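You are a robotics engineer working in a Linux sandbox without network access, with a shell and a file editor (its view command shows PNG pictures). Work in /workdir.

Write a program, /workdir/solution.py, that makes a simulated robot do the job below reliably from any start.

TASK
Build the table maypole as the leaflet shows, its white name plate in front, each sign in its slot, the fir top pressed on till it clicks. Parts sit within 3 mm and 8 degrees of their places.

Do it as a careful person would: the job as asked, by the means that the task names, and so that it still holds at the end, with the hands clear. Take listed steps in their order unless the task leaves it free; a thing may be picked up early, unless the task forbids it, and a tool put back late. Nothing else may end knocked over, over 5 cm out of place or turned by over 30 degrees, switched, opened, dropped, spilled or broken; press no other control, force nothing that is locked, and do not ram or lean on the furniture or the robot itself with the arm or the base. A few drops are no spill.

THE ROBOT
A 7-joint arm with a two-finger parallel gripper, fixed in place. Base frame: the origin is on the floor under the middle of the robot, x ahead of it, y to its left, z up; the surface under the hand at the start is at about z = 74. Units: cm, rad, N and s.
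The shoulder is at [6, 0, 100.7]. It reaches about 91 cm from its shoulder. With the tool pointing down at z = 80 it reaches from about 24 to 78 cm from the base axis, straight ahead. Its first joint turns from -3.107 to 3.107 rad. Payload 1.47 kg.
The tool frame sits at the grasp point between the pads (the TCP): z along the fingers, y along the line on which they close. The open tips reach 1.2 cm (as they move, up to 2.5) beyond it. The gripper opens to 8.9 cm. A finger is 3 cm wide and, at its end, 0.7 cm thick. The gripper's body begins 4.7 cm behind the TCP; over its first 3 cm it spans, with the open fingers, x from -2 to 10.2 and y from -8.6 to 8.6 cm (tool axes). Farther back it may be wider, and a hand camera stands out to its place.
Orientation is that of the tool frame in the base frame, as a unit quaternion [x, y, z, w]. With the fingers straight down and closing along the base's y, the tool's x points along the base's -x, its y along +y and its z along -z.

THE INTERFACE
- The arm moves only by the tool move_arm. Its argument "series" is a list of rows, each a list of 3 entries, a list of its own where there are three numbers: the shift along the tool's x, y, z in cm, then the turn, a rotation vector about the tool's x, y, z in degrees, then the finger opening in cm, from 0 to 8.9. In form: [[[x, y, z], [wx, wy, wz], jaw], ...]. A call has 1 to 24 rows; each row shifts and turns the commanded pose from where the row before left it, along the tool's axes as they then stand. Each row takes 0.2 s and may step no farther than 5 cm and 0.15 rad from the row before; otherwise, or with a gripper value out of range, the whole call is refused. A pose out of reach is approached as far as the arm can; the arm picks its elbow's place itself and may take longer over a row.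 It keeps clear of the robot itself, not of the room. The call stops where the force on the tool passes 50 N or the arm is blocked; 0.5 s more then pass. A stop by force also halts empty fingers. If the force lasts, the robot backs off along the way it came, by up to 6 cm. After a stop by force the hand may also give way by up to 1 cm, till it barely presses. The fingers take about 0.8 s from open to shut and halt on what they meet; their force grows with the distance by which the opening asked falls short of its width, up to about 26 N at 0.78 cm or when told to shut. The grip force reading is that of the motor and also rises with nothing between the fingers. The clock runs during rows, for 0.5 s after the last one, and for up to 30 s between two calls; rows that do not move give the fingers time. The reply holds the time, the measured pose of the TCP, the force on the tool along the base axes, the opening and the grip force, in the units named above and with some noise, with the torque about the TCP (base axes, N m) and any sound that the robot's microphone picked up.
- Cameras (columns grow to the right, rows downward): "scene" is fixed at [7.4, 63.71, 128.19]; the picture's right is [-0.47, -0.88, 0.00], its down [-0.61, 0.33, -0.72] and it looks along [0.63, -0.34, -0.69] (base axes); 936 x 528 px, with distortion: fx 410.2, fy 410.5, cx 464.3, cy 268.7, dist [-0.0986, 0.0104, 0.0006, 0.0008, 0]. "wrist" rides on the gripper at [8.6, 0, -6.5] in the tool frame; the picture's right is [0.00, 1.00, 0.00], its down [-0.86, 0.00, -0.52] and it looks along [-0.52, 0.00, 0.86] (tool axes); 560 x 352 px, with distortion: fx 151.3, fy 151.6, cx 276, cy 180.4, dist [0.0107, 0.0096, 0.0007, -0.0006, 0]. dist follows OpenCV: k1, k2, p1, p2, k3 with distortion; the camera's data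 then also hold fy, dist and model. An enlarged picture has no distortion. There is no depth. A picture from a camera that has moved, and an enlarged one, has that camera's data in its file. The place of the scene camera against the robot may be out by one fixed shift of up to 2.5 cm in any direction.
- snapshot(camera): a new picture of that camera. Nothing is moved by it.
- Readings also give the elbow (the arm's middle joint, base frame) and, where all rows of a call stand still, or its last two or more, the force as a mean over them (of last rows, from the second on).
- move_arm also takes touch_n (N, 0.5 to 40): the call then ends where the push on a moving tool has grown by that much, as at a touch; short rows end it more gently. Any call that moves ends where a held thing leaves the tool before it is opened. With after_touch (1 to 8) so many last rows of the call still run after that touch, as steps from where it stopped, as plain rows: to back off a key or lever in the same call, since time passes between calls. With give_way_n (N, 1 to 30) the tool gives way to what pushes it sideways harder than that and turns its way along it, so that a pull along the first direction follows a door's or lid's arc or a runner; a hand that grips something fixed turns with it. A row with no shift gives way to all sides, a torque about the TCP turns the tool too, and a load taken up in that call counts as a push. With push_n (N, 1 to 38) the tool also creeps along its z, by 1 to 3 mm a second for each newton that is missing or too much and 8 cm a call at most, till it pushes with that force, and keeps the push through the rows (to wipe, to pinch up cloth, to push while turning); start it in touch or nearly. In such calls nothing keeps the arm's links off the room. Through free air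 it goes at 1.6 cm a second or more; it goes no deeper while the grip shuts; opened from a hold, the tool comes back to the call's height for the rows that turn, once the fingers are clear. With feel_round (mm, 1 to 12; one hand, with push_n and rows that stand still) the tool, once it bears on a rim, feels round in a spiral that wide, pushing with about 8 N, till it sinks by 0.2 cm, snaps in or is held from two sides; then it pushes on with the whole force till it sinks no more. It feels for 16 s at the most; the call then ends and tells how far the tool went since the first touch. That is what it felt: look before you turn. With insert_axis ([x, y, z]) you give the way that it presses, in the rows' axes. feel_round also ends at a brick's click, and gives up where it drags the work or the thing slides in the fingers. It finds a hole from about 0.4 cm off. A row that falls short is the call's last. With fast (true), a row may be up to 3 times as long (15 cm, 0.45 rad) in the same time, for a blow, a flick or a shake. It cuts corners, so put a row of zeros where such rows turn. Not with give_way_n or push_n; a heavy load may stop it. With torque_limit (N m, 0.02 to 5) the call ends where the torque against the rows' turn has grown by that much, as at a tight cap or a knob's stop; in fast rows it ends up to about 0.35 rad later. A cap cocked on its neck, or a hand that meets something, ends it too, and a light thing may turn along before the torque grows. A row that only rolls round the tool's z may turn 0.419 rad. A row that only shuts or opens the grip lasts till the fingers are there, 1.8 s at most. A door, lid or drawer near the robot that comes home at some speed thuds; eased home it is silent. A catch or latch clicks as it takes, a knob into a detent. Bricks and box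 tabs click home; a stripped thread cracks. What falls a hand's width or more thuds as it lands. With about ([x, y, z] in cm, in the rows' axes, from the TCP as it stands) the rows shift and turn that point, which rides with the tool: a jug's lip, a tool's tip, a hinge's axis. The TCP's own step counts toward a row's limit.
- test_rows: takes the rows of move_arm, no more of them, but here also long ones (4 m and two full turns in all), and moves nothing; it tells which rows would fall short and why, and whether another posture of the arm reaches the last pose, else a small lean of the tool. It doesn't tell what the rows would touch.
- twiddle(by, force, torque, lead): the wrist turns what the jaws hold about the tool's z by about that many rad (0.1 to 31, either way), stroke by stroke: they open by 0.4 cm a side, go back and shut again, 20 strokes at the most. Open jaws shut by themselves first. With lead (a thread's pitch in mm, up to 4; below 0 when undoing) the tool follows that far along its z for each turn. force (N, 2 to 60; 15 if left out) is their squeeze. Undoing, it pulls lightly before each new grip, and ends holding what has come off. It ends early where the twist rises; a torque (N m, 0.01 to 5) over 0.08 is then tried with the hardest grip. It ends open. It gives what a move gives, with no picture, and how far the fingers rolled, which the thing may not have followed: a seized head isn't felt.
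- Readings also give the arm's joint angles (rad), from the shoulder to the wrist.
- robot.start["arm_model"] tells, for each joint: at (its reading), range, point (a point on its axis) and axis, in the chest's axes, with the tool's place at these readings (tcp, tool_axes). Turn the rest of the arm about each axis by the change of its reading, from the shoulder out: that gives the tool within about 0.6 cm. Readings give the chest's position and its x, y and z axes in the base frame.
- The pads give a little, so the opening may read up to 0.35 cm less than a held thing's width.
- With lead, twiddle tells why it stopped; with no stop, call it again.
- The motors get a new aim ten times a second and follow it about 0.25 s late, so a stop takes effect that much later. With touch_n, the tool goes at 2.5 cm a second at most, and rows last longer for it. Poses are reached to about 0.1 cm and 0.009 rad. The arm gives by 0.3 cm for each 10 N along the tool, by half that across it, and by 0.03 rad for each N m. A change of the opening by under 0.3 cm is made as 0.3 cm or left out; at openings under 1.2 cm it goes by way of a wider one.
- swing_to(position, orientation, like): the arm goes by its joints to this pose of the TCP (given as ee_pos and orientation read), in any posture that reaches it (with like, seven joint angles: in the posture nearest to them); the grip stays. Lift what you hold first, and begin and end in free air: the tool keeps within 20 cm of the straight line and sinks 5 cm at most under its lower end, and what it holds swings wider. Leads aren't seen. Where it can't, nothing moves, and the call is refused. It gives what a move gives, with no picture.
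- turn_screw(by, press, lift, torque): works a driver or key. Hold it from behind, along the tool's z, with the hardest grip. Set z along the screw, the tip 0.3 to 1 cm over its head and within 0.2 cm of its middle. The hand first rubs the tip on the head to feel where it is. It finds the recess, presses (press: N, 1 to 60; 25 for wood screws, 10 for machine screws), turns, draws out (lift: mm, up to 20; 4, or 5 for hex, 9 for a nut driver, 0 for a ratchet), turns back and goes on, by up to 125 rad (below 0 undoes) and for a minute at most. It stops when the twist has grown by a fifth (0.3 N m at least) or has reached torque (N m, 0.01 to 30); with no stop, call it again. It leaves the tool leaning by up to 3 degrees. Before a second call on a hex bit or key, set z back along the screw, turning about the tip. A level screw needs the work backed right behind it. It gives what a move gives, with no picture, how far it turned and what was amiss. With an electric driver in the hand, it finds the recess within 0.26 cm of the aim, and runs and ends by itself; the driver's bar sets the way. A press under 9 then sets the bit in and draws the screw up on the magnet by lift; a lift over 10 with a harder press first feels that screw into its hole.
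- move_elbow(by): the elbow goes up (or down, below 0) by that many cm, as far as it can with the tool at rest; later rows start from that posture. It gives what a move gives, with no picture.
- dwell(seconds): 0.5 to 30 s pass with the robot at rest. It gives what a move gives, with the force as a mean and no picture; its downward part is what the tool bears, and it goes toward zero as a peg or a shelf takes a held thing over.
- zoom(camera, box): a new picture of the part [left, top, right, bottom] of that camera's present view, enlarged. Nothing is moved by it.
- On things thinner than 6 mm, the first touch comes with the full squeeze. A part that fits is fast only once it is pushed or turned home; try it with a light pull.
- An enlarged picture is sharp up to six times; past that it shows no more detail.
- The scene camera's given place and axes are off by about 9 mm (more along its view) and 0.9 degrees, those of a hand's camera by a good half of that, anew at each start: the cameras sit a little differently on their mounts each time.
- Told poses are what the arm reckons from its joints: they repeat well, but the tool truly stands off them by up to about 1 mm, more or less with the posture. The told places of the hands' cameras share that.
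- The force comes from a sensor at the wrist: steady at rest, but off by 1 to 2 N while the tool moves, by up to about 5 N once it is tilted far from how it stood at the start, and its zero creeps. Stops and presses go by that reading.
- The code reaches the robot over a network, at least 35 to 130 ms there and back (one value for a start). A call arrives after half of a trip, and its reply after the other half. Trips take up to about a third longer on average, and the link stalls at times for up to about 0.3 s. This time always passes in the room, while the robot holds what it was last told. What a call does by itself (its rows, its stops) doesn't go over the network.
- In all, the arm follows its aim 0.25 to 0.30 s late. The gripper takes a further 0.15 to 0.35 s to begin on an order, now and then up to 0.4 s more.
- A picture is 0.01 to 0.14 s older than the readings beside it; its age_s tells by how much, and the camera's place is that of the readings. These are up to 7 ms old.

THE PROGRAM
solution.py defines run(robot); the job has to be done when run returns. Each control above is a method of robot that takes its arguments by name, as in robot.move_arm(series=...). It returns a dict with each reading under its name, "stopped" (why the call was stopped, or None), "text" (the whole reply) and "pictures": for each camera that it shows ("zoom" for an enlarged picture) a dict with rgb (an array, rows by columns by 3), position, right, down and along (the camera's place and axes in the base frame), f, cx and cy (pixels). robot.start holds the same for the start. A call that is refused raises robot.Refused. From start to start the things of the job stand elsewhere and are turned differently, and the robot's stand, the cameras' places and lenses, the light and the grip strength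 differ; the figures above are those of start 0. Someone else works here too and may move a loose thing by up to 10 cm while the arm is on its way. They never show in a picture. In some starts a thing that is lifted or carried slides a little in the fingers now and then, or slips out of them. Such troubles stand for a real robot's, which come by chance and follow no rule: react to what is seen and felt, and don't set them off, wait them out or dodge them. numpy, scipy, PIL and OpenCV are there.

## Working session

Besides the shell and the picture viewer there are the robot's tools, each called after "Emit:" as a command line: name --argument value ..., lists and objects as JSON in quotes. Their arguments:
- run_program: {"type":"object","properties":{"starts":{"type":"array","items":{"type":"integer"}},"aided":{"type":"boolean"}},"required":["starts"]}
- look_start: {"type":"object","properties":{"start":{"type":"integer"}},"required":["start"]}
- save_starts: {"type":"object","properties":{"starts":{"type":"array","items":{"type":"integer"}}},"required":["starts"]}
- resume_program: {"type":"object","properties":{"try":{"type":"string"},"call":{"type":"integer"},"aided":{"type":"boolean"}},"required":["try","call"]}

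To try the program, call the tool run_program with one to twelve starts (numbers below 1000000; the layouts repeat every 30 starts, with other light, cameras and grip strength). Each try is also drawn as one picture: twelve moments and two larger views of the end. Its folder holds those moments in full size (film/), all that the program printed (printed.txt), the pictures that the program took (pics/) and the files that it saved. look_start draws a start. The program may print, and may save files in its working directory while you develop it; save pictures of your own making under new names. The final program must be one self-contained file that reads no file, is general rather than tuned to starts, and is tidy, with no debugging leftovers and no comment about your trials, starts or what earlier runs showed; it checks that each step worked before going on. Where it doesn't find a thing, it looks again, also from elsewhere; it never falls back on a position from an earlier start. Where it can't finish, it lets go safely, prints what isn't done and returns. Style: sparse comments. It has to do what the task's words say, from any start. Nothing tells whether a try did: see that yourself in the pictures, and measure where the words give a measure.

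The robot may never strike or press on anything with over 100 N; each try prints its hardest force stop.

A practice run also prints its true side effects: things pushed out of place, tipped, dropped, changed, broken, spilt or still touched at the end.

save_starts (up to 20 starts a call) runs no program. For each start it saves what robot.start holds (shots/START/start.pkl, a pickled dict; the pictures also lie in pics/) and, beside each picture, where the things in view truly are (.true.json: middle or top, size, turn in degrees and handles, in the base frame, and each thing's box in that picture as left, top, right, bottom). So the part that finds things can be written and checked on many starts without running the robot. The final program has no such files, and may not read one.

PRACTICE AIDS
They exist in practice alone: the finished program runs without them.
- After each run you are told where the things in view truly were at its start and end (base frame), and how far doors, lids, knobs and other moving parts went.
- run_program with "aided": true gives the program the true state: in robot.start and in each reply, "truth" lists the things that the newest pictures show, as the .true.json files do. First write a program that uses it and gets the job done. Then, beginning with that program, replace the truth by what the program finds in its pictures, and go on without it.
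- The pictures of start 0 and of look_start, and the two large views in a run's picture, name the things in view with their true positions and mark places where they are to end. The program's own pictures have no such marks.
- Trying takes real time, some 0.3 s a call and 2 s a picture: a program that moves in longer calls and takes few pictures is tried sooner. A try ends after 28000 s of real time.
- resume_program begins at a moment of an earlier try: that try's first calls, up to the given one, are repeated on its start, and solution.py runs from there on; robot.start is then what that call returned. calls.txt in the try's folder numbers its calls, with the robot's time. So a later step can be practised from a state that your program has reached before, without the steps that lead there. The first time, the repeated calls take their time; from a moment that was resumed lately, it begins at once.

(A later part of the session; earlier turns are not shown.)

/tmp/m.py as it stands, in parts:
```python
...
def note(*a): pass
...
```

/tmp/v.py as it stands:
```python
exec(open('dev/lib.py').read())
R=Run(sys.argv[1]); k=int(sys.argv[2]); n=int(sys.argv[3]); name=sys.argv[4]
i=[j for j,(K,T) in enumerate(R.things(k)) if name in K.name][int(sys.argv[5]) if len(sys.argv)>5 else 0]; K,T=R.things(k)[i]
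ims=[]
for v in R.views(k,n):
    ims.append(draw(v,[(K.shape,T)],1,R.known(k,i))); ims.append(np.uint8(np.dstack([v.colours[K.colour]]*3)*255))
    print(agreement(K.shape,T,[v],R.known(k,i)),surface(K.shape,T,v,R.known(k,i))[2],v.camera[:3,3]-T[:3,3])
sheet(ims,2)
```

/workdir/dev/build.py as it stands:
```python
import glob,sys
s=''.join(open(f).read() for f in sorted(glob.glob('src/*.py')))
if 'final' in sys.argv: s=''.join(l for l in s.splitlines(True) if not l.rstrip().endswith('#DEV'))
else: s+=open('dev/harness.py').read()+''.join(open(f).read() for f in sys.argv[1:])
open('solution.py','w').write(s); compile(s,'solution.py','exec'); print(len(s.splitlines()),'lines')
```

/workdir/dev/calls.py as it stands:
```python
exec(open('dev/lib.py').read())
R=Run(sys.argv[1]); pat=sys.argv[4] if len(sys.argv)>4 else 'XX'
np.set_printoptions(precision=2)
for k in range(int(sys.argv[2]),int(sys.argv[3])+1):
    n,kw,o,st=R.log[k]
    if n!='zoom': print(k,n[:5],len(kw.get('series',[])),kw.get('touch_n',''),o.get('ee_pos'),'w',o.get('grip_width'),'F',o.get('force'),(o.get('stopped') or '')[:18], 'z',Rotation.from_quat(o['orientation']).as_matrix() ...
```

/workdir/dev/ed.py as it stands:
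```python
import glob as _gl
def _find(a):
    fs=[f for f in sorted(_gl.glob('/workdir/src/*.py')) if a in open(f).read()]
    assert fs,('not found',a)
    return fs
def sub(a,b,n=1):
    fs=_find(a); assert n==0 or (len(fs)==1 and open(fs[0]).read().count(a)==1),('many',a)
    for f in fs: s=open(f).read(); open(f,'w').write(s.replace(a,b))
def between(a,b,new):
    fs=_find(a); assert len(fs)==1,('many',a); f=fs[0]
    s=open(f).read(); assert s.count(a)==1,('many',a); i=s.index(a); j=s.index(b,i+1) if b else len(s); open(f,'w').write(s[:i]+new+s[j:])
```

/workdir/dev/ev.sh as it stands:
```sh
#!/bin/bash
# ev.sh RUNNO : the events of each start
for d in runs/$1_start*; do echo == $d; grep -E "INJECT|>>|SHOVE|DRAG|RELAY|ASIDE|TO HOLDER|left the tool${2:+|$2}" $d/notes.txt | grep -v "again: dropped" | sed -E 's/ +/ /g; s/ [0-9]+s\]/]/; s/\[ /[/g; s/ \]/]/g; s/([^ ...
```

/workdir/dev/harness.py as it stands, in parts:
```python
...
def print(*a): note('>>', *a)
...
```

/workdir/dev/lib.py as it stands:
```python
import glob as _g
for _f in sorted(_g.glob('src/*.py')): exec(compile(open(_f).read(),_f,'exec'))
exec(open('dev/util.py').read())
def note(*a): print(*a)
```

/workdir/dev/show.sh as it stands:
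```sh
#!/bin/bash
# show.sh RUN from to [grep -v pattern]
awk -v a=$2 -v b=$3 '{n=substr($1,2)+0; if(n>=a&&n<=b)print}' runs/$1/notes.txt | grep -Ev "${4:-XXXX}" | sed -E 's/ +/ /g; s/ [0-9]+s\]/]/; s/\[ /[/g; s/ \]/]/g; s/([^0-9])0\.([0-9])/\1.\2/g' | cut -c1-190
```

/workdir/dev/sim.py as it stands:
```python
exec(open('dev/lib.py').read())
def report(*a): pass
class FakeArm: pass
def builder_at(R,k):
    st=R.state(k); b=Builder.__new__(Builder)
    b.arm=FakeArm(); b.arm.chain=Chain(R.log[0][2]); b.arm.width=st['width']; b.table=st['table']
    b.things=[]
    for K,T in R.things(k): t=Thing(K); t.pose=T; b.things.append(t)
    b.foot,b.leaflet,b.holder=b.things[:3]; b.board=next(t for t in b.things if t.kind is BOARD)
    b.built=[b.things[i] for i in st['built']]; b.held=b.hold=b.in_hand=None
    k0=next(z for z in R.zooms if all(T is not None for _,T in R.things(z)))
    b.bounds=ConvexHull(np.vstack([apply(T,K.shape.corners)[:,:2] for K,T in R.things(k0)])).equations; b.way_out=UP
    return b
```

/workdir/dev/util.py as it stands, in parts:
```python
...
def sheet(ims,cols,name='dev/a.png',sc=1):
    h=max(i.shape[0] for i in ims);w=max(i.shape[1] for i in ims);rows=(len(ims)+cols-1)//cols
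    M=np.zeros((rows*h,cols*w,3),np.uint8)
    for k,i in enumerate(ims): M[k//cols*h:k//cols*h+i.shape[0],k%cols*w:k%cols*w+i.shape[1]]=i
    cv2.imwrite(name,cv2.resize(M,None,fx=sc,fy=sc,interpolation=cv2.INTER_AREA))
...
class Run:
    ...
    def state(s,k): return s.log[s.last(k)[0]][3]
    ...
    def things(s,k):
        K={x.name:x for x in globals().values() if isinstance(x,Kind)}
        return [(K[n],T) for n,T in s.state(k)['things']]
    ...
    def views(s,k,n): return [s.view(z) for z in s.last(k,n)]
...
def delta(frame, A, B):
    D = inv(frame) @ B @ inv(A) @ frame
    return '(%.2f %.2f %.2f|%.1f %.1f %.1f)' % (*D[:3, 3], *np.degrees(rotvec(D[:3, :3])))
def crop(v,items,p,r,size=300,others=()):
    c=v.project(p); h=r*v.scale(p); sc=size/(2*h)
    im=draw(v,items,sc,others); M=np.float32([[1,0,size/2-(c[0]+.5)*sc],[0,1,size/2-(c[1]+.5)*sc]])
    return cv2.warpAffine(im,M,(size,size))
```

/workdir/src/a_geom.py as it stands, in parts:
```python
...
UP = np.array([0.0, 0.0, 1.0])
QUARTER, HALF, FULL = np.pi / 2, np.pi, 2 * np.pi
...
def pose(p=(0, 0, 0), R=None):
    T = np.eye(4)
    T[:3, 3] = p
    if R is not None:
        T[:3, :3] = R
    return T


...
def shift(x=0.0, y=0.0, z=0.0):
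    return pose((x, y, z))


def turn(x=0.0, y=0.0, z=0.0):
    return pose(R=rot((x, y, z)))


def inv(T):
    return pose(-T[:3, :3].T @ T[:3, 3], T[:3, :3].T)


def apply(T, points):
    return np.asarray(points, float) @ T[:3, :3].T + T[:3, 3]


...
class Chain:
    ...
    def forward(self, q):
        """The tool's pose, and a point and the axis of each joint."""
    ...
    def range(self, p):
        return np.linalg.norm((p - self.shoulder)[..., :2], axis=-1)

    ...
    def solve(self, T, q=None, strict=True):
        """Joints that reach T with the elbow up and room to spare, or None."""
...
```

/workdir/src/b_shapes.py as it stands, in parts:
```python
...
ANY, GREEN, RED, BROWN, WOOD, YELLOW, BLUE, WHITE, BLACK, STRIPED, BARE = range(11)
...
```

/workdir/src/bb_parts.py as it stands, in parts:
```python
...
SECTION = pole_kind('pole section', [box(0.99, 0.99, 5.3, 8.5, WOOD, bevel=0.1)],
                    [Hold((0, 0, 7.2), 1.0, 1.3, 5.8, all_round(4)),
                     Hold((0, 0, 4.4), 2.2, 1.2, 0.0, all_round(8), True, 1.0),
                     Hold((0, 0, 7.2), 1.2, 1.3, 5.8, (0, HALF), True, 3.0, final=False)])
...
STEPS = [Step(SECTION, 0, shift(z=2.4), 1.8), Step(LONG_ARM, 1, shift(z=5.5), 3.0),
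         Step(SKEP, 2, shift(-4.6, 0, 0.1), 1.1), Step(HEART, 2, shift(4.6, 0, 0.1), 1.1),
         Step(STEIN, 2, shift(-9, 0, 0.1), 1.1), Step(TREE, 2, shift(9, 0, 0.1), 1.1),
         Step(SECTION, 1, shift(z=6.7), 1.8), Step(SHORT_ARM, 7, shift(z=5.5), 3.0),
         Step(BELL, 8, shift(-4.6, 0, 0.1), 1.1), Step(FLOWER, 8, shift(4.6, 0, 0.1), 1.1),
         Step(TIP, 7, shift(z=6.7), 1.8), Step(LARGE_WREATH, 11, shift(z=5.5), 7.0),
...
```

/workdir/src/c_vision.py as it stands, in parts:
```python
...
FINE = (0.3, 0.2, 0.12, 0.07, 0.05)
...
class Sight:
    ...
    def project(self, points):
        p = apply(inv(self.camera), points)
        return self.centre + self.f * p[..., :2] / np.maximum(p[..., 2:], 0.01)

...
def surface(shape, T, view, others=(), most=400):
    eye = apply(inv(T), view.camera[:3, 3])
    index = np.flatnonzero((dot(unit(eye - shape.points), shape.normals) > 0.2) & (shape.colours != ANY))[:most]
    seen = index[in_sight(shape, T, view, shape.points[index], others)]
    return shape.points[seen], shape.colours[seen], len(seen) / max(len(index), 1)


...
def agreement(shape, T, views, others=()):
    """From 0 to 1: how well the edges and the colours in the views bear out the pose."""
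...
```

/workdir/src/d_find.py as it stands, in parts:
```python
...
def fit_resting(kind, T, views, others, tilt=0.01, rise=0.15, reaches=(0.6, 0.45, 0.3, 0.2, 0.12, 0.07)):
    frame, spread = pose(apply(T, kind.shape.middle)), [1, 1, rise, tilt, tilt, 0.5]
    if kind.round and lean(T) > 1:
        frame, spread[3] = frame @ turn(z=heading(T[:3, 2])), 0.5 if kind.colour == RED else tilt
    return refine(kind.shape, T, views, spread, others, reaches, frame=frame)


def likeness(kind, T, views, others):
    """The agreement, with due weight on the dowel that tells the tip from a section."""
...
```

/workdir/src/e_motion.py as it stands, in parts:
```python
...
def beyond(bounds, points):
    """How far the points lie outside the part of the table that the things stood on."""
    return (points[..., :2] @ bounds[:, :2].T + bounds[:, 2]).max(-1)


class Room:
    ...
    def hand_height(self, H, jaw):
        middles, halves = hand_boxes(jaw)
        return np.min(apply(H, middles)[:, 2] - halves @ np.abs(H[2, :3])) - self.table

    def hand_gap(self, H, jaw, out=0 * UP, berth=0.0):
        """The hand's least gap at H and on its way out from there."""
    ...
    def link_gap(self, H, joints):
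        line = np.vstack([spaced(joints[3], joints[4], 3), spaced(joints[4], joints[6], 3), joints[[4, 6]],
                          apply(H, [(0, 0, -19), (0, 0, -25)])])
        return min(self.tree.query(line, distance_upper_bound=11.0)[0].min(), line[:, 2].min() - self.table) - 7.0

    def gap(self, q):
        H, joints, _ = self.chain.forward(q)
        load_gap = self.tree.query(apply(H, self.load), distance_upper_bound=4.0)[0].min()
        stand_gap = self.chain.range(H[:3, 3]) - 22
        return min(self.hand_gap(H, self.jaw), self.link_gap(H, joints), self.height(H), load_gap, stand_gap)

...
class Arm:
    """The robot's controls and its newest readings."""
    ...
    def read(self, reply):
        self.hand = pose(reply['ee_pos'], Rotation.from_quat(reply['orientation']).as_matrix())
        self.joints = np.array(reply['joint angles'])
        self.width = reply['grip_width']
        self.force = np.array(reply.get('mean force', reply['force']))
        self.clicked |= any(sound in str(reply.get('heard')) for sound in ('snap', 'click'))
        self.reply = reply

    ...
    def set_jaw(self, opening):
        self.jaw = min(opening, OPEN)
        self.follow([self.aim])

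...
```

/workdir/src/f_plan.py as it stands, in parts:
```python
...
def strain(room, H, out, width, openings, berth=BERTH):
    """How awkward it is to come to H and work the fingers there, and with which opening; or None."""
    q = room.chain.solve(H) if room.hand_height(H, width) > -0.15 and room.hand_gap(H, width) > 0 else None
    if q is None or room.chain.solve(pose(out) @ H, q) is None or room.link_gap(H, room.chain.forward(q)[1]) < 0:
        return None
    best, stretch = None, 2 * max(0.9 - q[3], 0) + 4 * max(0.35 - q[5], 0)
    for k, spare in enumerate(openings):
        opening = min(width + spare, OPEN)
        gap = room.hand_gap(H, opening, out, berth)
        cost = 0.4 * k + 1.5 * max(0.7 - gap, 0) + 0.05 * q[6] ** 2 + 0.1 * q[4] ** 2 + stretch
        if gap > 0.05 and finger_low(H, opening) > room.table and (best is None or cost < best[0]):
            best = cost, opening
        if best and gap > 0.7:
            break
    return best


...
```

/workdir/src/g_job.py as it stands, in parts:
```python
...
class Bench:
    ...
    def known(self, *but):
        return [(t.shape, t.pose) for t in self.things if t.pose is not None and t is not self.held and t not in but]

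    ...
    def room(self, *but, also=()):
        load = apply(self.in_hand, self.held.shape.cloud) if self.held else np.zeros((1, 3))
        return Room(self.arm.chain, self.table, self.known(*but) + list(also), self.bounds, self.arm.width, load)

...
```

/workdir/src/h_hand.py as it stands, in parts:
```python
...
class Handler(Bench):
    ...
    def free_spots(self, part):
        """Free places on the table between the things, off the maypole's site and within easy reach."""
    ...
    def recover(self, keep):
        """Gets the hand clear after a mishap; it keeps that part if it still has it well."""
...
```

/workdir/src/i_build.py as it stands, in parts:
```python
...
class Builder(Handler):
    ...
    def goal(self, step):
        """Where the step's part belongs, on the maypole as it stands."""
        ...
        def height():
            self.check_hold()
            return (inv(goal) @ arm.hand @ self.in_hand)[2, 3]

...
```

```bash
cd /workdir && cat > /tmp/c.py <<'EOF'
exec(open('dev/sim.py').read())
R=Run('030_start31')
for k in (560,588,618):
    kk=[z for z in R.zooms if z>=k][0] if k==618 else k
    b=builder_at(R,k); st=R.state(k); part=b.things[st['held']]; b.held=part; b.in_hand=st['in_hand']@np.eye(4)
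    step=STEPS[7]; room=b.room(); goal=b.goal(step)
    for dy in (0,0.08):
      tool=inv(shift(0,dy,-dy)@b.in_hand)
      for j in range(2):
        T=goal@turn(z=j*HALF); H=T@tool
        print(k,dy,j,room.hand_gap(H,2.0),room.hand_gap(H,3.4,7*UP),room.chain.solve(H) is not None)
EOF
python3 /tmp/c.py
```

```text
560 0 0 0.03034188647193048 0.5942847153203102 True
560 0 1 0.03042638944354792 0.5910683687517918 True
560 0.08 0 -0.049658113528067815 0.5242421994774707 True
560 0.08 1 -0.049573610556436165 0.5110683687517935 True
588 0 0 0.037565944724690326 0.5932283274067883 True
588 0 1 0.03767884288249945 0.5929266130669139 True
588 0.08 0 -0.04243405527529376 0.5132283274067971 True
588 0.08 1 -0.04229585597764185 0.5254660176661586 True
618 0 0 0.09018481560786995 0.5911090554386916 True
618 0 1 0.0901846035125402 0.5942646897240534 True
618 0.08 0 0.010184815607871656 0.5111090554386862 True
618 0.08 1 0.010184603512541912 0.524096903059076 True
```

```bash
cd /workdir && cat > /tmp/e.py <<'EOF'
exec(open('dev/ed.py').read())
sub('''    q = room.chain.solve(H) if room.hand_height(H, width) > -0.15 and room.hand_gap(H, width) > 0 else None
''','''    fits = room.hand_height(H, width) > -0.15 and room.hand_gap(H, width) > (0 if berth else -0.15)
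    q = room.chain.solve(H) if fits else None
''')
EOF
python3 /tmp/e.py
cat > dev/x_slip.py <<'EOF'
# drops the held part at a random row of the program's own travel
_follow = Arm.follow; _travel = Arm.travel; _grasp = Builder.grasp
S = dict(rng=None, left=None, travel=False, count={})
def grasp(self, part, grip):
    _grasp(self, part, grip)
    if S['rng'] is None: S['rng'] = np.random.default_rng(int(abs(self.eyes.mount[0, 3]) * 1e5) % 9973)
    n = S['count'].get(part, 0); S['count'][part] = n + 1
    S['left'] = S['rng'].integers(3, 45) if n == 0 and part not in self.built and S['rng'].random() < CHANCE(part.kind) else None
def travel(self, T, room):
    S['travel'] = True
    try: _travel(self, T, room)
    finally: S['travel'] = False
def follow(self, poses, slack=1.5, **o):
    b = TAP.builder
    if S['travel'] and b.held and S['left'] is not None:
        for k in range(max(S['left'], 1), len(poses) + 1):
            if beyond(b.bounds, poses[k - 1][:3, 3]) < -7:
                S['left'] = None; S['travel'] = False
                _follow(self, poses[:k], slack, **o); w = self.width
                self.set_jaw(w + 2.5); self.follow([self.aim] * 5); self.set_jaw(0)
                note('INJECT drop', b.held.kind.name, np.round(apply(inv(b.foot.pose) @ self.hand @ b.in_hand, b.held.shape.middle)), [(np.round(apply(inv(b.foot.pose), t['centre']), 1), t['tilt']) for t in self.reply['truth'] if b.held.kind.name in t['name']])
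                return False
        S['left'] -= len(poses)
    return _follow(self, poses, slack, **o)
Arm.follow = follow; Arm.travel = travel; Builder.grasp = grasp
_persist = Builder.persist
def persist(self, task, part, *a):
    if getattr(part, 'given_up', 0): return
    try: _persist(self, task, part, *a)
    except Trouble as t:
        if part.kind not in SIGNS: raise
        print('Stopped with sign', t); part.given_up = 1; self.recover(None)
Builder.persist = persist
CHANCE = lambda kind: 0.55
EOF
sed -i 's/grep -v "again: dropped"/grep -v -E "again: (dropped|the arm was stopped)"/; s/s\/>> Trying again:\/>>\//s\/>> Trying again:\/>>\/; s\/array\/\/g; s\/move_arm stopped.*measured one\/SLIP\//' dev/ev.sh; python3 dev/build.py dev/x_slip.py
```

```text
2242 lines
```

Emit:
run_program --starts '[35,37,38,39,42,43]' --aided true

```text
start 35: the program ran to its end; ended at 1704 s after 1105 calls; force stops 0; side effects: none; picture: runs/031_start35/film.png
truly, at the start (base frame, cm): striped pole section middle [18.4, 43.1, 78.2], turned 87.0 degrees; long cross arm middle [26.7, 76.0, 74.6], turned -43.0 degrees; striped pole section middle [13.4, 53.7, 78.2], turned 4.0 degrees; short cross arm middle [9.1, 47.8, 74.6], turned 106.0 degrees; striped pole tip middle [21.3, 64.0, 81.4], turned -26.0 degrees; blue stein sign middle [49.5, 23.8, 77.0], turned -18.0 degrees; yellow skep sign middle [41.0, 19.9, 77.0], turned -18.0 degrees; white heart sign middle [55.9, 21.7, 77.0], turned -18.0 degrees; green fir sign middle [53.9, 15.6, 77.0], turned -18.0 degrees; red bell sign middle [47.5, 17.8, 77.0], turned -18.0 degrees; black flower sign middle [43.0, 26.0, 77.0], turned -18.0 degrees; large wreath middle [43.1, 54.7, 75.4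], turned 136.0 degrees; small wreath middle [26.0, 28.1, 75.4], turned 46.0 degrees; little fir top middle [63.5, 35.5, 76.8], turned -18.0 degrees; sign holder middle [48.5, 20.8, 74.8], turned -18.0 degrees
truly, at the end (base frame, cm): striped pole section middle [30.4, 46.0, 80.6], turned 45.0 degrees; long cross arm middle [30.4, 46.0, 82.5], turned -45.0 degrees; striped pole section middle [30.4, 46.0, 87.3], turned -45.0 degrees; short cross arm middle [30.4, 46.1, 89.2], turned 135.0 degrees; striped pole tip middle [30.4, 46.0, 96.0], turned -45.0 degrees; blue stein sign middle [24.0, 52.3, 84.5], turned -45.0 degrees; yellow skep sign middle [27.2, 49.2, 84.5], turned 137.0 degrees; white heart sign middle [33.7, 42.8, 84.5], turned -44.0 degrees; green fir sign middle [36.8, 39.7, 84.5], turned -44.0 degrees; red bell sign middle [27.2, 49.3, 91.2], turned -44.0 degrees; black flower sign middle [33.6, 42.9, 91.2], turned -46.0 degrees; large wreath middle [30.4, 46.0, 96.7], turned -135.0 degrees; small wreath middle [30.4, 46.0, 99.5], turned 44.0 degrees; little fir top middle [30.4, 46.0, 103.8], turned 7.0 degrees

start 37: the program ran to its end; ended at 1797 s after 1246 calls; force stops 0; side effects: none; picture: runs/031_start37/film.png
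truly, at the start (base frame, cm): striped pole section middle [13.4, 49.4, 78.2], turned -144.0 degrees; long cross arm middle [10.2, 60.2, 74.6], turned 69.0 degrees; striped pole section middle [32.9, 73.0, 78.2], turned -89.0 degrees; short cross arm middle [25.2, 50.4, 74.6], turned 58.0 degrees; striped pole tip middle [23.7, 70.1, 81.4], turned -39.0 degrees; blue stein sign middle [59.3, 27.4, 77.0], turned -77.0 degrees; yellow skep sign middle [51.6, 32.7, 77.0], turned -77.0 degrees; white heart sign middle [60.8, 20.8, 77.0], turned -77.0 degrees; green fir sign middle [54.5, 19.4, 77.0], turned -77.0 degrees; red bell sign middle [53.0, 26.0, 77.0], turned -77.0 degrees; black flower sign middle [57.8, 34.1, 77.0], turned -77.0 degrees; large wreath middle [85.3, 33.1, 75.4], turned -14.0 degrees; small wreath middle [60.0, 44.7, 75.4], turned -171.0 degrees; little fir top middle [74.8, 21.5, 76.8], turned -30.0 degrees; sign holder middle [56.2, 26.7, 74.8], turned -77.0 degrees; maypole foot middle [41.0, 42.4, 76.1], turned -45.0 degrees
truly, at the end (base frame, cm): striped pole section middle [41.0, 42.5, 87.3], turned 135.0 degrees; long cross arm middle [41.0, 42.4, 82.5], turned 134.0 degrees; striped pole section middle [41.0, 42.4, 80.6], turned -45.0 degrees; short cross arm middle [41.0, 42.4, 89.2], turned 136.0 degrees; striped pole tip middle [41.0, 42.5, 96.0], turned -45.0 degrees; blue stein sign middle [34.8, 47.9, 83.4], turned -33.0 degrees; yellow skep sign middle [37.8, 45.7, 84.5], turned 136.0 degrees; white heart sign middle [44.2, 39.2, 84.5], turned -46.0 degrees; green fir sign middle [47.3, 35.9, 84.5], turned 134.0 degrees; red bell sign middle [37.7, 45.6, 91.2], turned -45.0 degrees; black flower sign middle [44.3,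 39.2, 91.2], turned -46.0 degrees; large wreath middle [41.0, 42.5, 96.7], turned -50.0 degrees; small wreath middle [41.0, 42.5, 99.5], turned -135.0 degrees; little fir top middle [41.0, 42.5, 103.8], turned 10.0 degrees

start 38: the program ran to its end; ended at 360 s after 229 calls; force stops 0; side effects: mp arm0 is still touched; picture: runs/031_start38/film.png
truly, at the start (base frame, cm): striped pole section middle [61.6, 19.2, 78.2], turned 42.0 degrees; long cross arm middle [39.9, 54.1, 74.6], turned 63.0 degrees; striped pole section middle [65.7, 49.5, 78.2], turned -164.0 degrees; short cross arm middle [62.6, 28.4, 74.6], turned -111.0 degrees; striped pole tip middle [53.6, 56.8, 81.4], turned -78.0 degrees; blue stein sign middle [49.1, 3.9, 77.0], turned -93.0 degrees; yellow skep sign middle [43.1, 11.1, 77.0], turned -93.0 degrees; white heart sign middle [48.7, -2.9, 77.0], turned -93.0 degrees; green fir sign middle [42.3, -2.5, 77.0], turned -93.0 degrees; red bell sign middle [42.7, 4.3, 77.0], turned -93.0 degrees; black flower sign middle [49.5, 10.7, 77.0], turned -93.0 degrees; large wreath middle [59.4, 9.5, 75.4], turned 163.0 degrees; small wreath middle [73.1, -6.5, 75.4], turned 159.0 degrees; little fir top middle [55.5, -5.5, 76.8], turned -65.0 degrees; maypole foot middle [49.0, 26.0, 76.1], turned -90.0 degrees; sign holder middle [45.9, 4.1, 74.8], turned -93.0 degrees
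truly, at the end (base frame, cm): striped pole section middle [61.6, 19.2, 78.2], turned 42.0 degrees; long cross arm middle [40.9, 52.7, 78.6], turned 58.0 degrees; striped pole section middle [49.0, 26.0, 80.6], turned -179.0 degrees; short cross arm middle [62.6, 28.4, 74.6], turned -111.0 degrees; striped pole tip middle [53.6, 56.8, 81.4], turned -78.0 degrees; blue stein sign middle [49.1, 3.9, 77.0], turned -93.0 degrees; yellow skep sign middle [43.1, 11.1, 77.0], turned -93.0 degrees; white heart sign middle [48.7, -2.9, 77.0], turned -93.0 degrees; green fir sign middle [42.3, -2.5, 77.0], turned -93.0 degrees; red bell sign middle [42.7, 4.3, 77.0], turned -93.0 degrees; black flower sign middle [49.5, 10.7, 77.0], turned -93.0 degrees; large wreath middle [59.4, 9.5, 75.4], turned 163.0 degrees; small wreath middle [73.1, -6.5, 75.4], turned 159.0 degrees; little fir top middle [55.5, -5.5, 76.8], turned -65.0 degrees; peg board middle [53.6, 56.8, 75.2], turned -78.0 degrees; maypole foot middle [49.0, 26.0, 76.1], turned -90.0 degrees

start 39: the program ran to its end; ended at 1351 s after 954 calls; force stops 0; side effects: none; picture: runs/031_start39/film.png
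truly, at the start (base frame, cm): striped pole section middle [28.7, 69.9, 78.2], turned 80.0 degrees; long cross arm middle [25.5, 36.4, 74.6], turned -48.0 degrees; striped pole section middle [16.8, 74.8, 78.2], turned -39.0 degrees; short cross arm middle [12.6, 59.6, 74.6], turned 167.0 degrees; striped pole tip middle [25.4, 65.1, 81.4], turned -45.0 degrees; blue stein sign middle [46.0, 17.5, 77.0], turned -51.0 degrees; yellow skep sign middle [36.8, 18.8, 77.0], turned -51.0 degrees; white heart sign middle [50.3, 12.2, 77.0], turned -51.0 degrees; green fir sign middle [45.3, 8.2, 77.0], turned -51.0 degrees; red bell sign middle [41.1, 13.5, 77.0], turned -51.0 degrees; black flower sign middle [41.8, 22.8, 77.0], turned -51.0 degrees; large wreath middle [54.4, 33.7, 75.4], turned -80.0 degrees; small wreath middle [63.3, 2.9, 75.4], turned 179.0 degrees; little fir top middle [71.3, 32.1, 75.3], turned 154.0 degrees; maypole foot middle [37.5, 38.9, 76.1], turned -45.0 degrees; sign holder middle [43.6, 15.5, 74.8], turned -51.0 degrees
truly, at the end (base frame, cm): striped pole section middle [37.5, 38.9, 87.3], turned 46.0 degrees; long cross arm middle [37.6, 38.9, 82.5], turned -45.0 degrees; striped pole section middle [37.5, 38.9, 80.6], turned -45.0 degrees; short cross arm middle [37.6, 38.9, 89.2], turned 136.0 degrees; striped pole tip middle [37.6, 38.9, 96.0], turned -44.0 degrees; blue stein sign middle [31.3, 45.3, 84.5], turned -45.0 degrees; yellow skep sign middle [34.4, 42.2, 84.5], turned -45.0 degrees; white heart sign middle [40.8, 35.7, 84.5], turned -45.0 degrees; green fir sign middle [43.9, 32.6, 84.5], turned -45.0 degrees; red bell sign middle [34.3, 42.1, 91.2], turned 137.0 degrees; black flower sign middle [40.8, 35.7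, 91.2], turned -45.0 degrees; large wreath middle [37.6, 38.9, 96.7], turned -44.0 degrees; small wreath middle [37.6, 38.9, 99.5], turned -135.0 degrees; little fir top middle [37.6, 38.9, 103.8], turned 123.0 degrees

start 42: the program ran to its end; ended at 2045 s after 1233 calls; force stops 0; side effects: none; picture: runs/031_start42/film.png
truly, at the start (base frame, cm): striped pole section middle [1.9, 50.4, 78.2], turned 164.0 degrees; long cross arm middle [8.2, 50.4, 74.6], turned -47.0 degrees; striped pole section middle [10.1, 48.5, 79.4], turned -6.0 degrees; short cross arm middle [17.2, 50.7, 74.6], turned -29.0 degrees; striped pole tip middle [24.8, 63.5, 81.4], turned -56.0 degrees; blue stein sign middle [51.1, 19.9, 77.0], turned -50.0 degrees; yellow skep sign middle [41.9, 21.1, 77.0], turned -50.0 degrees; white heart sign middle [55.5, 14.6, 77.0], turned -50.0 degrees; green fir sign middle [50.5, 10.6, 77.0], turned -50.0 degrees; red bell sign middle [46.2, 15.8, 77.0], turned -50.0 degrees; black flower sign middle [46.8, 25.1, 77.0], turned -50.0 degrees; large wreath middle [59.0, 28.7, 75.4], turned 125.0 degrees; small wreath middle [44.9, 45.2, 75.4], turned -13.0 degrees; little fir top middle [78.0, 20.9, 76.8], turned -73.0 degrees; sign holder middle [48.7, 17.8, 74.8], turned -50.0 degrees; maypole foot middle [33.9, 35.4, 76.1], turned -45.0 degrees
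truly, at the end (base frame, cm): striped pole section middle [34.0, 35.4, 87.3], turned 134.0 degrees; long cross arm middle [34.0, 35.4, 82.5], turned -45.0 degrees; striped pole section middle [34.0, 35.4, 80.6], turned -45.0 degrees; short cross arm middle [34.1, 35.4, 89.2], turned -46.0 degrees; striped pole tip middle [34.1, 35.4, 96.0], turned 134.0 degrees; blue stein sign middle [27.6, 41.8, 84.5], turned -45.0 degrees; yellow skep sign middle [30.8, 38.7, 84.5], turned -45.0 degrees; white heart sign middle [37.2, 32.2, 84.5], turned -46.0 degrees; green fir sign middle [40.3, 29.1, 84.5], turned -45.0 degrees; red bell sign middle [30.8, 38.7, 91.2], turned -45.0 degrees; black flower sign middle [37.2, 32.1, 91.2], turned 134.0 degrees; large wreath middle [34.1, 35.4, 96.7], turned 134.0 degrees; small wreath middle [34.0, 35.4, 99.5], turned 45.0 degrees; little fir top middle [34.1, 35.4, 103.8], turned -38.0 degrees

start 43: the program ran to its end; ended at 1852 s after 1229 calls; force stops 0; side effects: none; picture: runs/031_start43/film.png
truly, at the start (base frame, cm): striped pole section middle [29.0, 66.3, 78.2], turned 109.0 degrees; long cross arm middle [16.6, 56.1, 74.6], turned 118.0 degrees; striped pole section middle [9.4, 78.4, 78.2], turned 144.0 degrees; short cross arm middle [19.8, 66.2, 74.6], turned 114.0 degrees; striped pole tip middle [23.7, 82.1, 81.4], turned -32.0 degrees; blue stein sign middle [49.6, 36.3, 77.0], turned -31.0 degrees; yellow skep sign middle [40.5, 34.2, 77.0], turned -31.0 degrees; white heart sign middle [55.5, 32.8, 77.0], turned -31.0 degrees; green fir sign middle [52.2, 27.3, 77.0], turned -31.0 degrees; red bell sign middle [46.4, 30.7, 77.0], turned -31.0 degrees; black flower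 sign middle [43.8, 39.7, 77.0], turned -31.0 degrees; large wreath middle [56.3, 47.2, 75.4], turned -83.0 degrees; small wreath middle [63.8, 17.2, 75.4], turned -135.0 degrees; little fir top middle [70.1, 26.3, 75.3], turned -37.0 degrees; maypole foot middle [37.5, 53.0, 76.1], turned -45.0 degrees; sign holder middle [48.0, 33.5, 74.8], turned -31.0 degrees
truly, at the end (base frame, cm): striped pole section middle [37.5, 53.0, 87.3], turned -44.0 degrees; long cross arm middle [37.5, 53.0, 82.5], turned 136.0 degrees; striped pole section middle [37.5, 53.0, 80.6], turned 135.0 degrees; short cross arm middle [37.5, 53.0, 89.2], turned 136.0 degrees; striped pole tip middle [37.5, 53.0, 96.0], turned 48.0 degrees; blue stein sign middle [31.1, 59.3, 84.5], turned -44.0 degrees; yellow skep sign middle [34.2, 56.2, 84.5], turned -44.0 degrees; white heart sign middle [40.8, 49.8, 84.5], turned -46.0 degrees; green fir sign middle [43.9, 46.8, 84.5], turned -43.0 degrees; red bell sign middle [34.2, 56.2, 91.2], turned -43.0 degrees; black flower sign middle [40.8, 49.8, 91.2], turned -44.0 degrees; large wreath middle [37.5, 53.0, 96.7], turned -40.0 degrees; small wreath middle [37.5, 53.0, 99.5], turned -135.0 degrees; little fir top middle [37.5, 53.0, 103.8], turned -44.0 degrees
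```

```bash
cd /workdir; dev/ev.sh 031
```

```text
== runs/031_start35
[101] RELAY [27.62 79.89 74.09] .0 2.0 [0. 0. 6.]
[199] INJECT drop yellow skep sign [-3. 0. 16.] [(([-11.3, -3. , .2]), 90)]
[216] DRAG [20.6 50.62 77.3] [1.43 -2.64 0.] [.35 .41 -.84] [-3.7 -4.3 8.83]
[243] DRAG [20.48 47.58 77.22] [-4.56 -3.9 0.] [-.02 -.11 -.99] [0. 0. 7.]
[268] RELAY [51.39 33.54 74.4] 1.57 3.4 [0. 0. 6.]
[877] INJECT drop small wreath [6. -6. 28.] [(([8. , -6. , 1.5]), 139)]
[894] RELAY [12.45 42.94 75.82] .8 1.1 [0. 0. 6.]
[982] >> the fir top is no longer where it was
[1104] >> The maypole is built.
== runs/031_start37
[57] RELAY [15.99 55.87 74.31] 1.57 3.4 [0. 0. 6.]
[71] INJECT drop yellow skep sign [15. 7. 15.] [(([-8.8, 20.8, .3]), 90)]
[86] RELAY [16.21 55.36 74.31] 1.57 5.0 [0. 0. 6.]
[147] INJECT drop pole section [2. -1. 14.] [(([-24.4, -14.6, 4.2]), 0), (([1.8, -1.5, 6.6]), 3)]
[349] INJECT drop blue stein sign [-9. 0. 16.] [(([-8.2, -.7, 9.4]), 90)]
[414] >> Stopped with sign the blue stein sign is nowhere to be seen
[444] INJECT drop green fir sign [9. -3. 16.] [(([16.5, -4.5, 1.3]), 115)]
[460] RELAY [16.59 61.16 74.26] 1.57 3.4 [0. 0. 6.]
[512] TO HOLDER [-6.8 -3.2 .5]
[683] INJECT drop short cross arm [-14. -1. 21.] []
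[758] INJECT drop red bell sign [3. 0. 23.] [(([28.2, 7.3, .2]), 90)]
[986] INJECT drop large wreath [0. -7. 34.] [(([1.4, -13.9, 1.4]), 0)]
[1245] >> Not in place: blue stein sign.
== runs/031_start38
[155] SHOVE [40.98 62.2 76.74] [-1.02 -6.93 0.] [-0. -.01 -1.] [0. 0. 7.]
[191] >> the long cross arm cannot be set in this grip
[192] >> there is no place to put the long cross arm down
[194] >> the long cross arm cannot be set in this grip
[195] >> there is no place to put the long cross arm down
[197] >> the long cross arm cannot be set in this grip
[198] >> there is no place to put the long cross arm down
[200] >> the long cross arm cannot be set in this grip
[201] >> there is no place to put the long cross arm down
[203] >> the long cross arm cannot be set in this grip
[204] >> there is no place to put the long cross arm down
[206] >> the long cross arm cannot be set in this grip
[207] >> there is no place to put the long cross arm down
[209] >> the long cross arm cannot be set in this grip
[210] >> there is no place to put the long cross arm down
[212] >> the long cross arm cannot be set in this grip
[213] >> there is no place to put the long cross arm down
[215] >> the long cross arm cannot be set in this grip
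[216] >> there is no place to put the long cross arm down
[218] >> the long cross arm cannot be set in this grip
[219] >> there is no place to put the long cross arm down
[221] >> the long cross arm cannot be set in this grip
[222] >> there is no place to put the long cross arm down
[224] >> the long cross arm cannot be set in this grip
[225] >> there is no place to put the long cross arm down
[227] >> the long cross arm cannot be set in this grip
[228] >> there is no place to put the long cross arm down
[228] >> Stopped: all tries with the long cross arm have failed.
[228] >> Not in place: long cross arm, yellow skep sign, white heart sign, blue stein sign, green fir sign, pole section, short cr
[229] >> The hand is not clear: there is no place to put the long cross arm down.
== runs/031_start39
[128] INJECT drop long cross arm [-2. 1. 17.] [(([2.9, 13.6, .7]), 180)]
[447] INJECT drop short cross arm [-28. 1. 11.] [(([-28.2, 1.3, .7]), 0)]
[533] INJECT drop red bell sign [17. -9. 15.] [(([18.4, -9.6, 4.2]), 0)]
[952] >> The maypole is built.
== runs/031_start42
[99] >> the fingers met something at the long cross arm
[509] INJECT drop black flower sign [5. -2. 23.] [(([7.9, -2.3, 2.4]), 123)]
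[531] SHOVE [34.71 29.54 79.41] [1.55 -1.27 0.] [-.05 .78 -.63] [.52 -8.15 6.6]
[555] DRAG [39.93 26.91 77.36] [-2.33 -3.25 0.] [.04 .64 -.77] [-.39 -6.71 8.07]
[583] DRAG [37.38 24.89 77.4] [-3.25 -2.33 0.] [-.05 .37 -.93] [0. 0. 7.]
[610] DRAG [37.15 24.82 77.39] [-3.46 -2.01 0.] [.04 .36 -.93] [0. 0. 7.]
[640] DRAG [36.51 24.98 77.4] [-1.98 -.25 0.] [-.05 .39 -.92] [0. 0. 7.]
[666] DRAG [36.2 24.82 77.32] [-3. .09 0.] [.1 .41 -.91] [0. 0. 7.]
[759] INJECT drop pole tip [-0. 0. 28.] [(([-1. , 1.1, 23.]), 13)]
[816] SHOVE [45.25 27.1 78.57] [-3.34 -2.2 0.] [-.58 -.16 -.8] [6.1 1.72 8.37]
[1232] >> The maypole is built.
== runs/031_start43
[210] >> the white heart sign slid in the fingers
[254] INJECT drop blue stein sign [-3. 4. 18.] [(([-19.2, -.2, .3]), 90)]
[383] INJECT drop pole section [-6. 10. 21.] [(([-11.9, 10.2, 1.1]), 90)]
[401] SHOVE [35.65 71.69 77.83] [.72 -1.86 0.] [.04 .27 -.96] [0. 0. 7.]
[419] RELAY [25.59 49.44 75.13] 1.57 2.2 [0. 0. 6.]
[450] RELAY [21.9 51.56 74.02] .0 2.2 [0. 0. 6.]
[569] INJECT drop short cross arm [-15. 7. 27.] [(([-17.7, -.2, .6]), 180)]
[587] SHOVE [26.98 67.62 77.09] [-5.57 -5.74 0.] [.02 -.03 -1.] [0. 0. 7.]
[698] >> the black flower sign is no longer where it was
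   (x2)
[778] INJECT drop pole tip [-24. 8. 22.] [(([-22. , -.9, 1.1]), 90)]
[940] INJECT drop small wreath [38. -2. 9.] [(([38.3, -2.1, 1.3]), 0)]
[1017] INJECT drop fir top [32. 4. 12.] [(([17.6, 6.2, 1.3]), 113)]
[1033] RELAY [16.95 62.7 76.62] 1.98 3.6 [0. 0. 6.04]
[1048] !! SLIP None [58.72, 52.54, 96.64] .12
[1067] SHOVE [57.78 60.93 77.39] [-3.62 -7.14 0.] [.11 .44 -.89] [0. 0. 7.]
[1090] SHOVE [56.69 58.32 78.03] [-1.69 -6.79 0.] [.19 .14 -.97] [0. 0. 7.]
[1228] >> The maypole is built.
```

```bash
cd /workdir && dev/show.sh 031_start38 135 196 'peck|tab|down|mate' | cut -c1-170; python3 dev/calls.py 031_start38 184 193
cat > /tmp/c.py <<'EOF'
exec(open('dev/sim.py').read())
R=Run('031_start38'); k=191
b=builder_at(R,k); st=R.state(k); part=b.things[st['held']]; b.held=part; b.in_hand=st['in_hand']
print(inv(b.in_hand))
step=STEPS[1]; room=b.room(); goal=b.goal(step); tool=inv(b.in_hand)
for j in range(2):
    T=goal@turn(z=j*HALF); H=T@tool; q=room.chain.solve(H,strict=False)
    print(k,j,room.hand_gap(H,2.0),room.hand_gap(H,3.4,7*UP),q,room.chain.solve(H) is not None)
q=np.array(R.log[192][2]['joint angles']); H,J,_=room.chain.forward(q)
print(room.gap(q),room.hand_gap(H,2),room.link_gap(H,J),room.height(H))
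print(b.free_spots(part))
EOF
python3 /tmp/c.py
```

```text
[141] twist 8.5
[148] inspect pole section .59 [48.83 26.01 80.94] lean 0 yaw -178.8 err [-.17 .01 .34] yaw -179.0 tilt 0 .57 free (.00 .01 -.07|.3 -.4 .3)
[148] off seat [-.04 -.18 .27] .0 skew -.7
[148] STEP long cross arm
[152] inspect long cross arm .73 [39.75 53.87 75.] lean 90 yaw 63.3 err [-.15 -.23 .4] yaw 63.0 tilt 0 .70 free (.02 .00 .12|-.8 -1.7 -.0)
[155] SHOVE [40.98 62.2 76.74] [-1.02 -6.93 0.] [-0. -.01 -1.] [0. 0. 7.]
[158] slid [-.77 -6.47 .17]
[168] candidates long cross arm .88 [40.9 52.7 74.7] .59 [45.7 60.6 74.7] .49 [41.7 53.8 75.1]
[172] inspect long cross arm .91 [40.84 52.73 74.61] lean 0 yaw 58.5 err [-.06 .03 .01] yaw 58.0 tilt 0 .91 free (.00 .00 -.05|.2 .2 -.0)
[172] grip .21 2.0 4.4 tilt 0 yaw .0 [0. 0. 6.]
[175] take long cross arm .86 [40.84 52.73 74.61] lean 0 yaw 58.5 err [-.06 .03 .01] yaw 58.0 tilt 0 (.09 .03 .00|-.0 .0 -.1)
[182] take long cross arm .76 [40.92 52.75 74.61] lean 0 yaw 58.4 err [.02 .05 .01] yaw 58.0 tilt 0 (.00 -.01 .00|-.0 .0 .0)
[191] in hand long cross arm .76 [40.96 52.68 78.65] lean 0 yaw 58.9 err [.06 -.02 .05] yaw 58.0 tilt 0 [.76 .72 .68] (.01 .09 -.03|.0 .0 -.5)
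[191] >> Trying again: the long cross arm cannot be set in this grip
[194] in hand long cross arm .75 [40.96 52.69 78.64] lean 0 yaw 58.9 err [.06 -.01 .04] yaw 58.0 tilt 0 [.75 .71 .67] (.01 -.00 -.01|.0 .0 -.0)
[194] >> Trying again: the long cross arm cannot be set in this grip
184 move_ 1  [40.93, 52.79, 76.71] w 4.37 F [-0.2, -0.3, 0.2]  z [-0.  0. -1.] q [ 0.98  0.79  0.01  1.48 -0.    0.87 -0.04]
185 move_ 1  [40.96, 52.78, 76.72] w 4.37 F [-0.2, -0.2, 0.1]  z [-0.  0. -1.] q [ 0.98  0.79  0.01  1.48 -0.    0.87 -0.04]
186 move_ 1  [40.91, 52.6, 76.6] w 4.37 F [-0.4, -0.3, 0.3]  z [-0.  0. -1.] q [ 0.98  0.79  0.01  1.49 -0.    0.86 -0.04]
187 move_ 1  [40.94, 52.79, 76.78] w 4.37 F [-0.3, -0.3, 0.1]  z [-0.  0. -1.] q [ 0.98  0.79  0.01  1.48 -0.    0.87 -0.04]
188 move_ 1  [40.94, 52.76, 76.61] w 4.37 F [-0.4, -0.6, 0.3]  z [-0.  0. -1.] q [ 0.98  0.79  0.01  1.48 -0.    0.87 -0.04]
189 move_ 1  [40.94, 52.77, 76.61] w 1.99 F [-0.4, -0.4, 0.4]  z [-0.  0. -1.] q [ 0.98  0.79  0.01  1.48 -0.    0.87 -0.04]
190 move_ 9 15 [40.89, 52.72, 80.57] w 1.99 F [-0.4, -0.4, -0.1]  z [-0.  0. -1.] q [ 0.97  0.72  0.02  1.48 -0.01  0.94 -0.03]
192 move_ 4  [40.9, 52.72, 80.56] w 1.99 F [-0.4, -0.4, -0.2]  z [-0.  0. -1.] q [ 0.97  0.72  0.02  1.48 -0.01  0.94 -0.03]
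193 move_ 4  [40.89, 52.72, 80.55] w 1.99 F [-0.4, -0.4, -0.3]  z [-0.  0. -1.] q [ 0.97  0.72  0.02  1.48 -0.01  0.94 -0.03]
[[ 1.     0.003  0.002  0.031]
 [ 0.003 -1.     0.006 -0.012]
 [ 0.002 -0.006 -1.     2.592]
 [ 0.     0.     0.     1.   ]]
191 0 -0.10996343744380965 0.5860582324627089 [ 0.547  0.258  0.     2.091 -0.007  0.788  2.111] True
191 1 -0.10457357060776218 0.5954264293922377 [ 0.545  0.264  0.     2.08   0.007  0.802 -1.042] True
3.4624733745111036 4.0 14.617743468118405 4.0434511694663655
[]
```

```bash
cd /workdir && dev/show.sh 031_start38 0 148 'down|take' | cut -c1-150; python3 /tmp/v.py 031_start38 152 2 long; cp dev/a.png dev/b.png;  python3 /tmp/v.py 031_start38 148 2 section 1; python3 -c "
import cv2,numpy as np
a=cv2.imread('dev/a.png');b=cv2.imread('dev/b.png');cv2.imwrite('dev/a.png',np.hstack([a[:,:560],b[:,:560]]))"
```

```text
[6] foot [.86 .86 .86 .75 .75 .71 .24 .23 .23 .21 .2 .18 .16 .16 .14 .13]
[10] leaflet .9383139041297842
[24] calib [.51 .27 -.46] [-.39 -.32 -.63] [49. 26.06 74.02] .24897883427811057
[24] views [.89 .87 .94 .94 .85 .89 .91 .83 .86]
[49] candidates sign holder .77 [45.7 4.1 74.8] .54 [81.2 -38.6 74.8] .43 [69.4 -38.8 74.8]
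[49] candidates red bell sign .98 [42.6 4.1 77.] .46 [49.5 10.7 77.1]
[49] candidates yellow skep sign .84 [42.9 11.1 77.] .50 [42.2 -2.7 77.1] .46 [49.5 10.7 77.1]
[49] candidates blue stein sign .87 [49.2 3.9 77.1] .46 [49.5 10.7 77.1]
[49] candidates green fir sign .90 [42.2 -2.7 77.1] .46 [49.5 10.7 77.1]
[49] candidates white heart sign .98 [48.6 -3. 77.] .80 [49.6 10.7 77.1]
[49] candidates black flower sign .84 [49.5 10.7 77.1]
[49] candidates peg board .72 [53.6 56.9 75.4] .69 [81.2 -36.6 75.2] .62 [69.4 -36.8 75.1]
[49] candidates pole tip .67 [53.7 56.8 81.9]
[49] candidates pole section .61 [61.8 19.1 78.6] .55 [65.7 49.9 78.6]
[49] candidates pole section .55 [65.7 49.9 78.6]
[49] candidates long cross arm .73 [39.6 54. 74.1] .46 [62.6 28.7 74.9] .43 [64.2 32.5 75.2]
[49] candidates short cross arm .79 [62.8 28.5 74.5] .65 [62.4 28.8 75.1]
[49] candidates large wreath .66 [59.5 9.7 75.5] .53 [59.5 9.7 75.4]
[49] candidates small wreath .59 [73.4 -6.1 75.7]
[49] candidates fir top .70 [55.4 -5.5 76.9] .42 [56.2 -5.5 76.2] .42 [55.3 -6. 75.9]
[49] STEP pole section
[54] inspect pole section .79 [65.62 49.67 78.27] lean 0 yaw -164.3 err [-.08 .17 .07] yaw -164.0 tilt 0 .79 free (.03 .00 -.21|.1 .1 .1)
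[54] grip 1.3 1.0 3.4 tilt 23 yaw 180.0 [0. 0. 6.]
[73] in hand pole section .61 [65.73 49.37 82.29] lean 0 yaw -164.3 err [.03 -.03 .09] yaw -164.0 tilt 0 [.61 .57 .58] (.00 .07 -.03|-.0 -.1 -.0)
[79] mate (.08 .01 .01|.0 -.0 -.1) .88 [0. 3. -0.] [-2. -3. 0.]
[81] in hand pole section .61 [49.05 25.92 85.6] lean 0 yaw -179.3 err [-.05 -.08 0.] yaw -179.0 tilt 0 [.61 .57 .36] (.00 .06 .00|.0 .1 .0)
[91] peck [.04 -.04 -.95] -.44 [-.1 -.4 -.2]
[99] inspect pole section .49 [49.03 26.06 80.65] lean 0 yaw 168.6 err [.03 .06 .05] yaw -179.0 tilt 0 .47 free (-.04 -.01 .02|.3 .8 2.5)
[99] off seat [-.08 .02 -.02] .0 skew 11.9
[99] TOUCH UP [0. 0. 7.2]
[117] twist 11.9
[124] inspect pole section .60 [48.96 26.06 80.73] lean 0 yaw 172.0 err [-.04 .06 .13] yaw -179.0 tilt 0 .59 free (.03 -.02 -.09|-.5 -.5 -.0)
[124] off seat [-.09 -.05 .05] .0 skew 8.5
[124] TOUCH UP [0. 0. 7.2]
[141] twist 8.5
[148] inspect pole section .59 [48.83 26.01 80.94] lean 0 yaw -178.8 err [-.17 .01 .34] yaw -179.0 tilt 0 .57 free (.00 .01 -.07|.3 -.4 .3)
[148] off seat [-.04 -.18 .27] .0 skew -.7
[148] STEP long cross arm
0.39453141494949895 1.0 [10.784 -6.253 25.52 ]
0.4072425603948071 1.0 [-8.575  5.026 25.814]
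0.49600575788299384 0.9571984435797666 [ 7.931 -0.439 21.01 ]
0.2903831929467298 0.9731543624161074 [-6.021 -4.049 21.124]
```

View /workdir/dev/a.png

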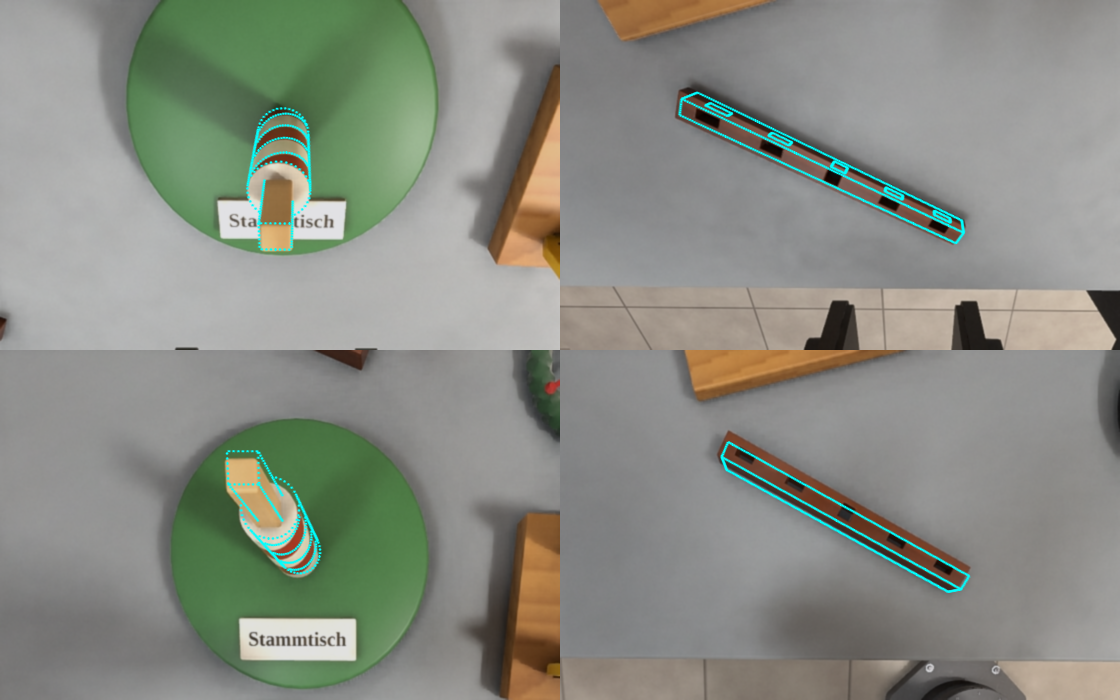

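```bash
cd /workdir && cat > /tmp/c.py <<'EOF'
exec(open('dev/sim.py').read())
R=Run('031_start38'); ims=[]
for k in (99,124,148):
    i=[j for j,(K,T) in enumerate(R.things(k)) if K is SECTION][1]; V=R.views(k,2); O=R.known(k,i)
    best=None
    for j in range(4):
        T=pose((49,26,76.4))@turn(z=np.radians(-179)+j*QUARTER)
        P=fit_resting(SECTION,T,V,O,0.001,0.3,FINE[1:]); s=likeness(SECTION,P,V,O)
        print(k,j,round(likeness(SECTION,T,V,O),2),round(s,2),round(agreement(SECTION.shape,P,V,O),2),delta(T,T,P))
        if best is None or s>best[0]: best=s,P
    for v in V:
        ims.append(crop(v,[(SECTION.shape,best[1])],np.array([49,26,81.5]),3.2,240))
        im=v.image; v.image=np.float32(np.dstack([v.colours[RED],v.colours[WHITE],v.colours[WOOD]]))*1.8; ims.append(crop(v,[],np.array([49,26,81.5]),3.2,240))
        p,c,_=surface(SECTION.shape,best[1],v,O); u,w=np.round(v.project(apply(best[1],p))).astype(int).T
        print([np.median(im[w,u][c==x],0) for x in (RED,WHITE,WOOD)])
sheet(ims,6)
EOF
python3 /tmp/c.py
```

```text
99 0 0.4 0.47 0.47 (-0.04 -0.05 0.00|-0.0 0.0 -11.9)
99 1 0.33 0.45 0.45 (0.14 0.05 -0.05|0.0 0.0 -10.5)
99 2 0.34 0.39 0.39 (0.04 0.04 0.03|0.0 -0.0 -11.7)
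99 3 0.34 0.44 0.44 (-0.11 -0.05 -0.13|-0.0 0.0 -10.9)
[array([0.813, 0.368, 0.194], dtype=float32), array([0.951, 0.842, 0.638], dtype=float32), array([0.965, 0.72 , 0.424], dtype=float32)]
[array([0.661, 0.317, 0.17 ], dtype=float32), array([0.97 , 0.942, 0.745], dtype=float32), array([0.958, 0.739, 0.465], dtype=float32)]
124 0 0.58 0.59 0.59 (0.02 -0.04 -0.01|0.0 0.0 -7.6)
124 1 0.45 0.52 0.52 (-0.00 -0.12 -0.19|0.0 0.0 0.2)
124 2 0.46 0.46 0.46 (-0.00 -0.00 -0.02|0.0 -0.0 -1.3)
124 3 0.45 0.56 0.56 (-0.00 0.13 -0.19|-0.0 -0.0 0.7)
[array([0.646, 0.318, 0.161], dtype=float32), array([0.967, 0.912, 0.698], dtype=float32), array([0.921, 0.691, 0.418], dtype=float32)]
[array([1.106, 0.447, 0.259], dtype=float32), array([1.469, 1.375, 1.181], dtype=float32), array([1.407, 1.142, 0.787], dtype=float32)]
148 0 0.54 0.55 0.55 (0.02 0.00 -0.12|-0.0 0.0 -0.5)
148 1 0.42 0.54 0.54 (0.00 -0.20 -0.07|-0.0 -0.0 1.5)
148 2 0.43 0.44 0.44 (-0.03 -0.01 -0.12|0.0 -0.0 -0.1)
148 3 0.4 0.55 0.55 (-0.00 0.20 -0.12|0.0 0.0 2.1)
[array([0.73 , 0.368, 0.188], dtype=float32), array([1.114, 1.034, 0.804], dtype=float32), array([1.052, 0.795, 0.485], dtype=float32)]
[array([1.13 , 0.448, 0.26 ], dtype=float32), array([1.452, 1.348, 1.17 ], dtype=float32), array([1.416, 1.154, 0.783], dtype=float32)]
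```

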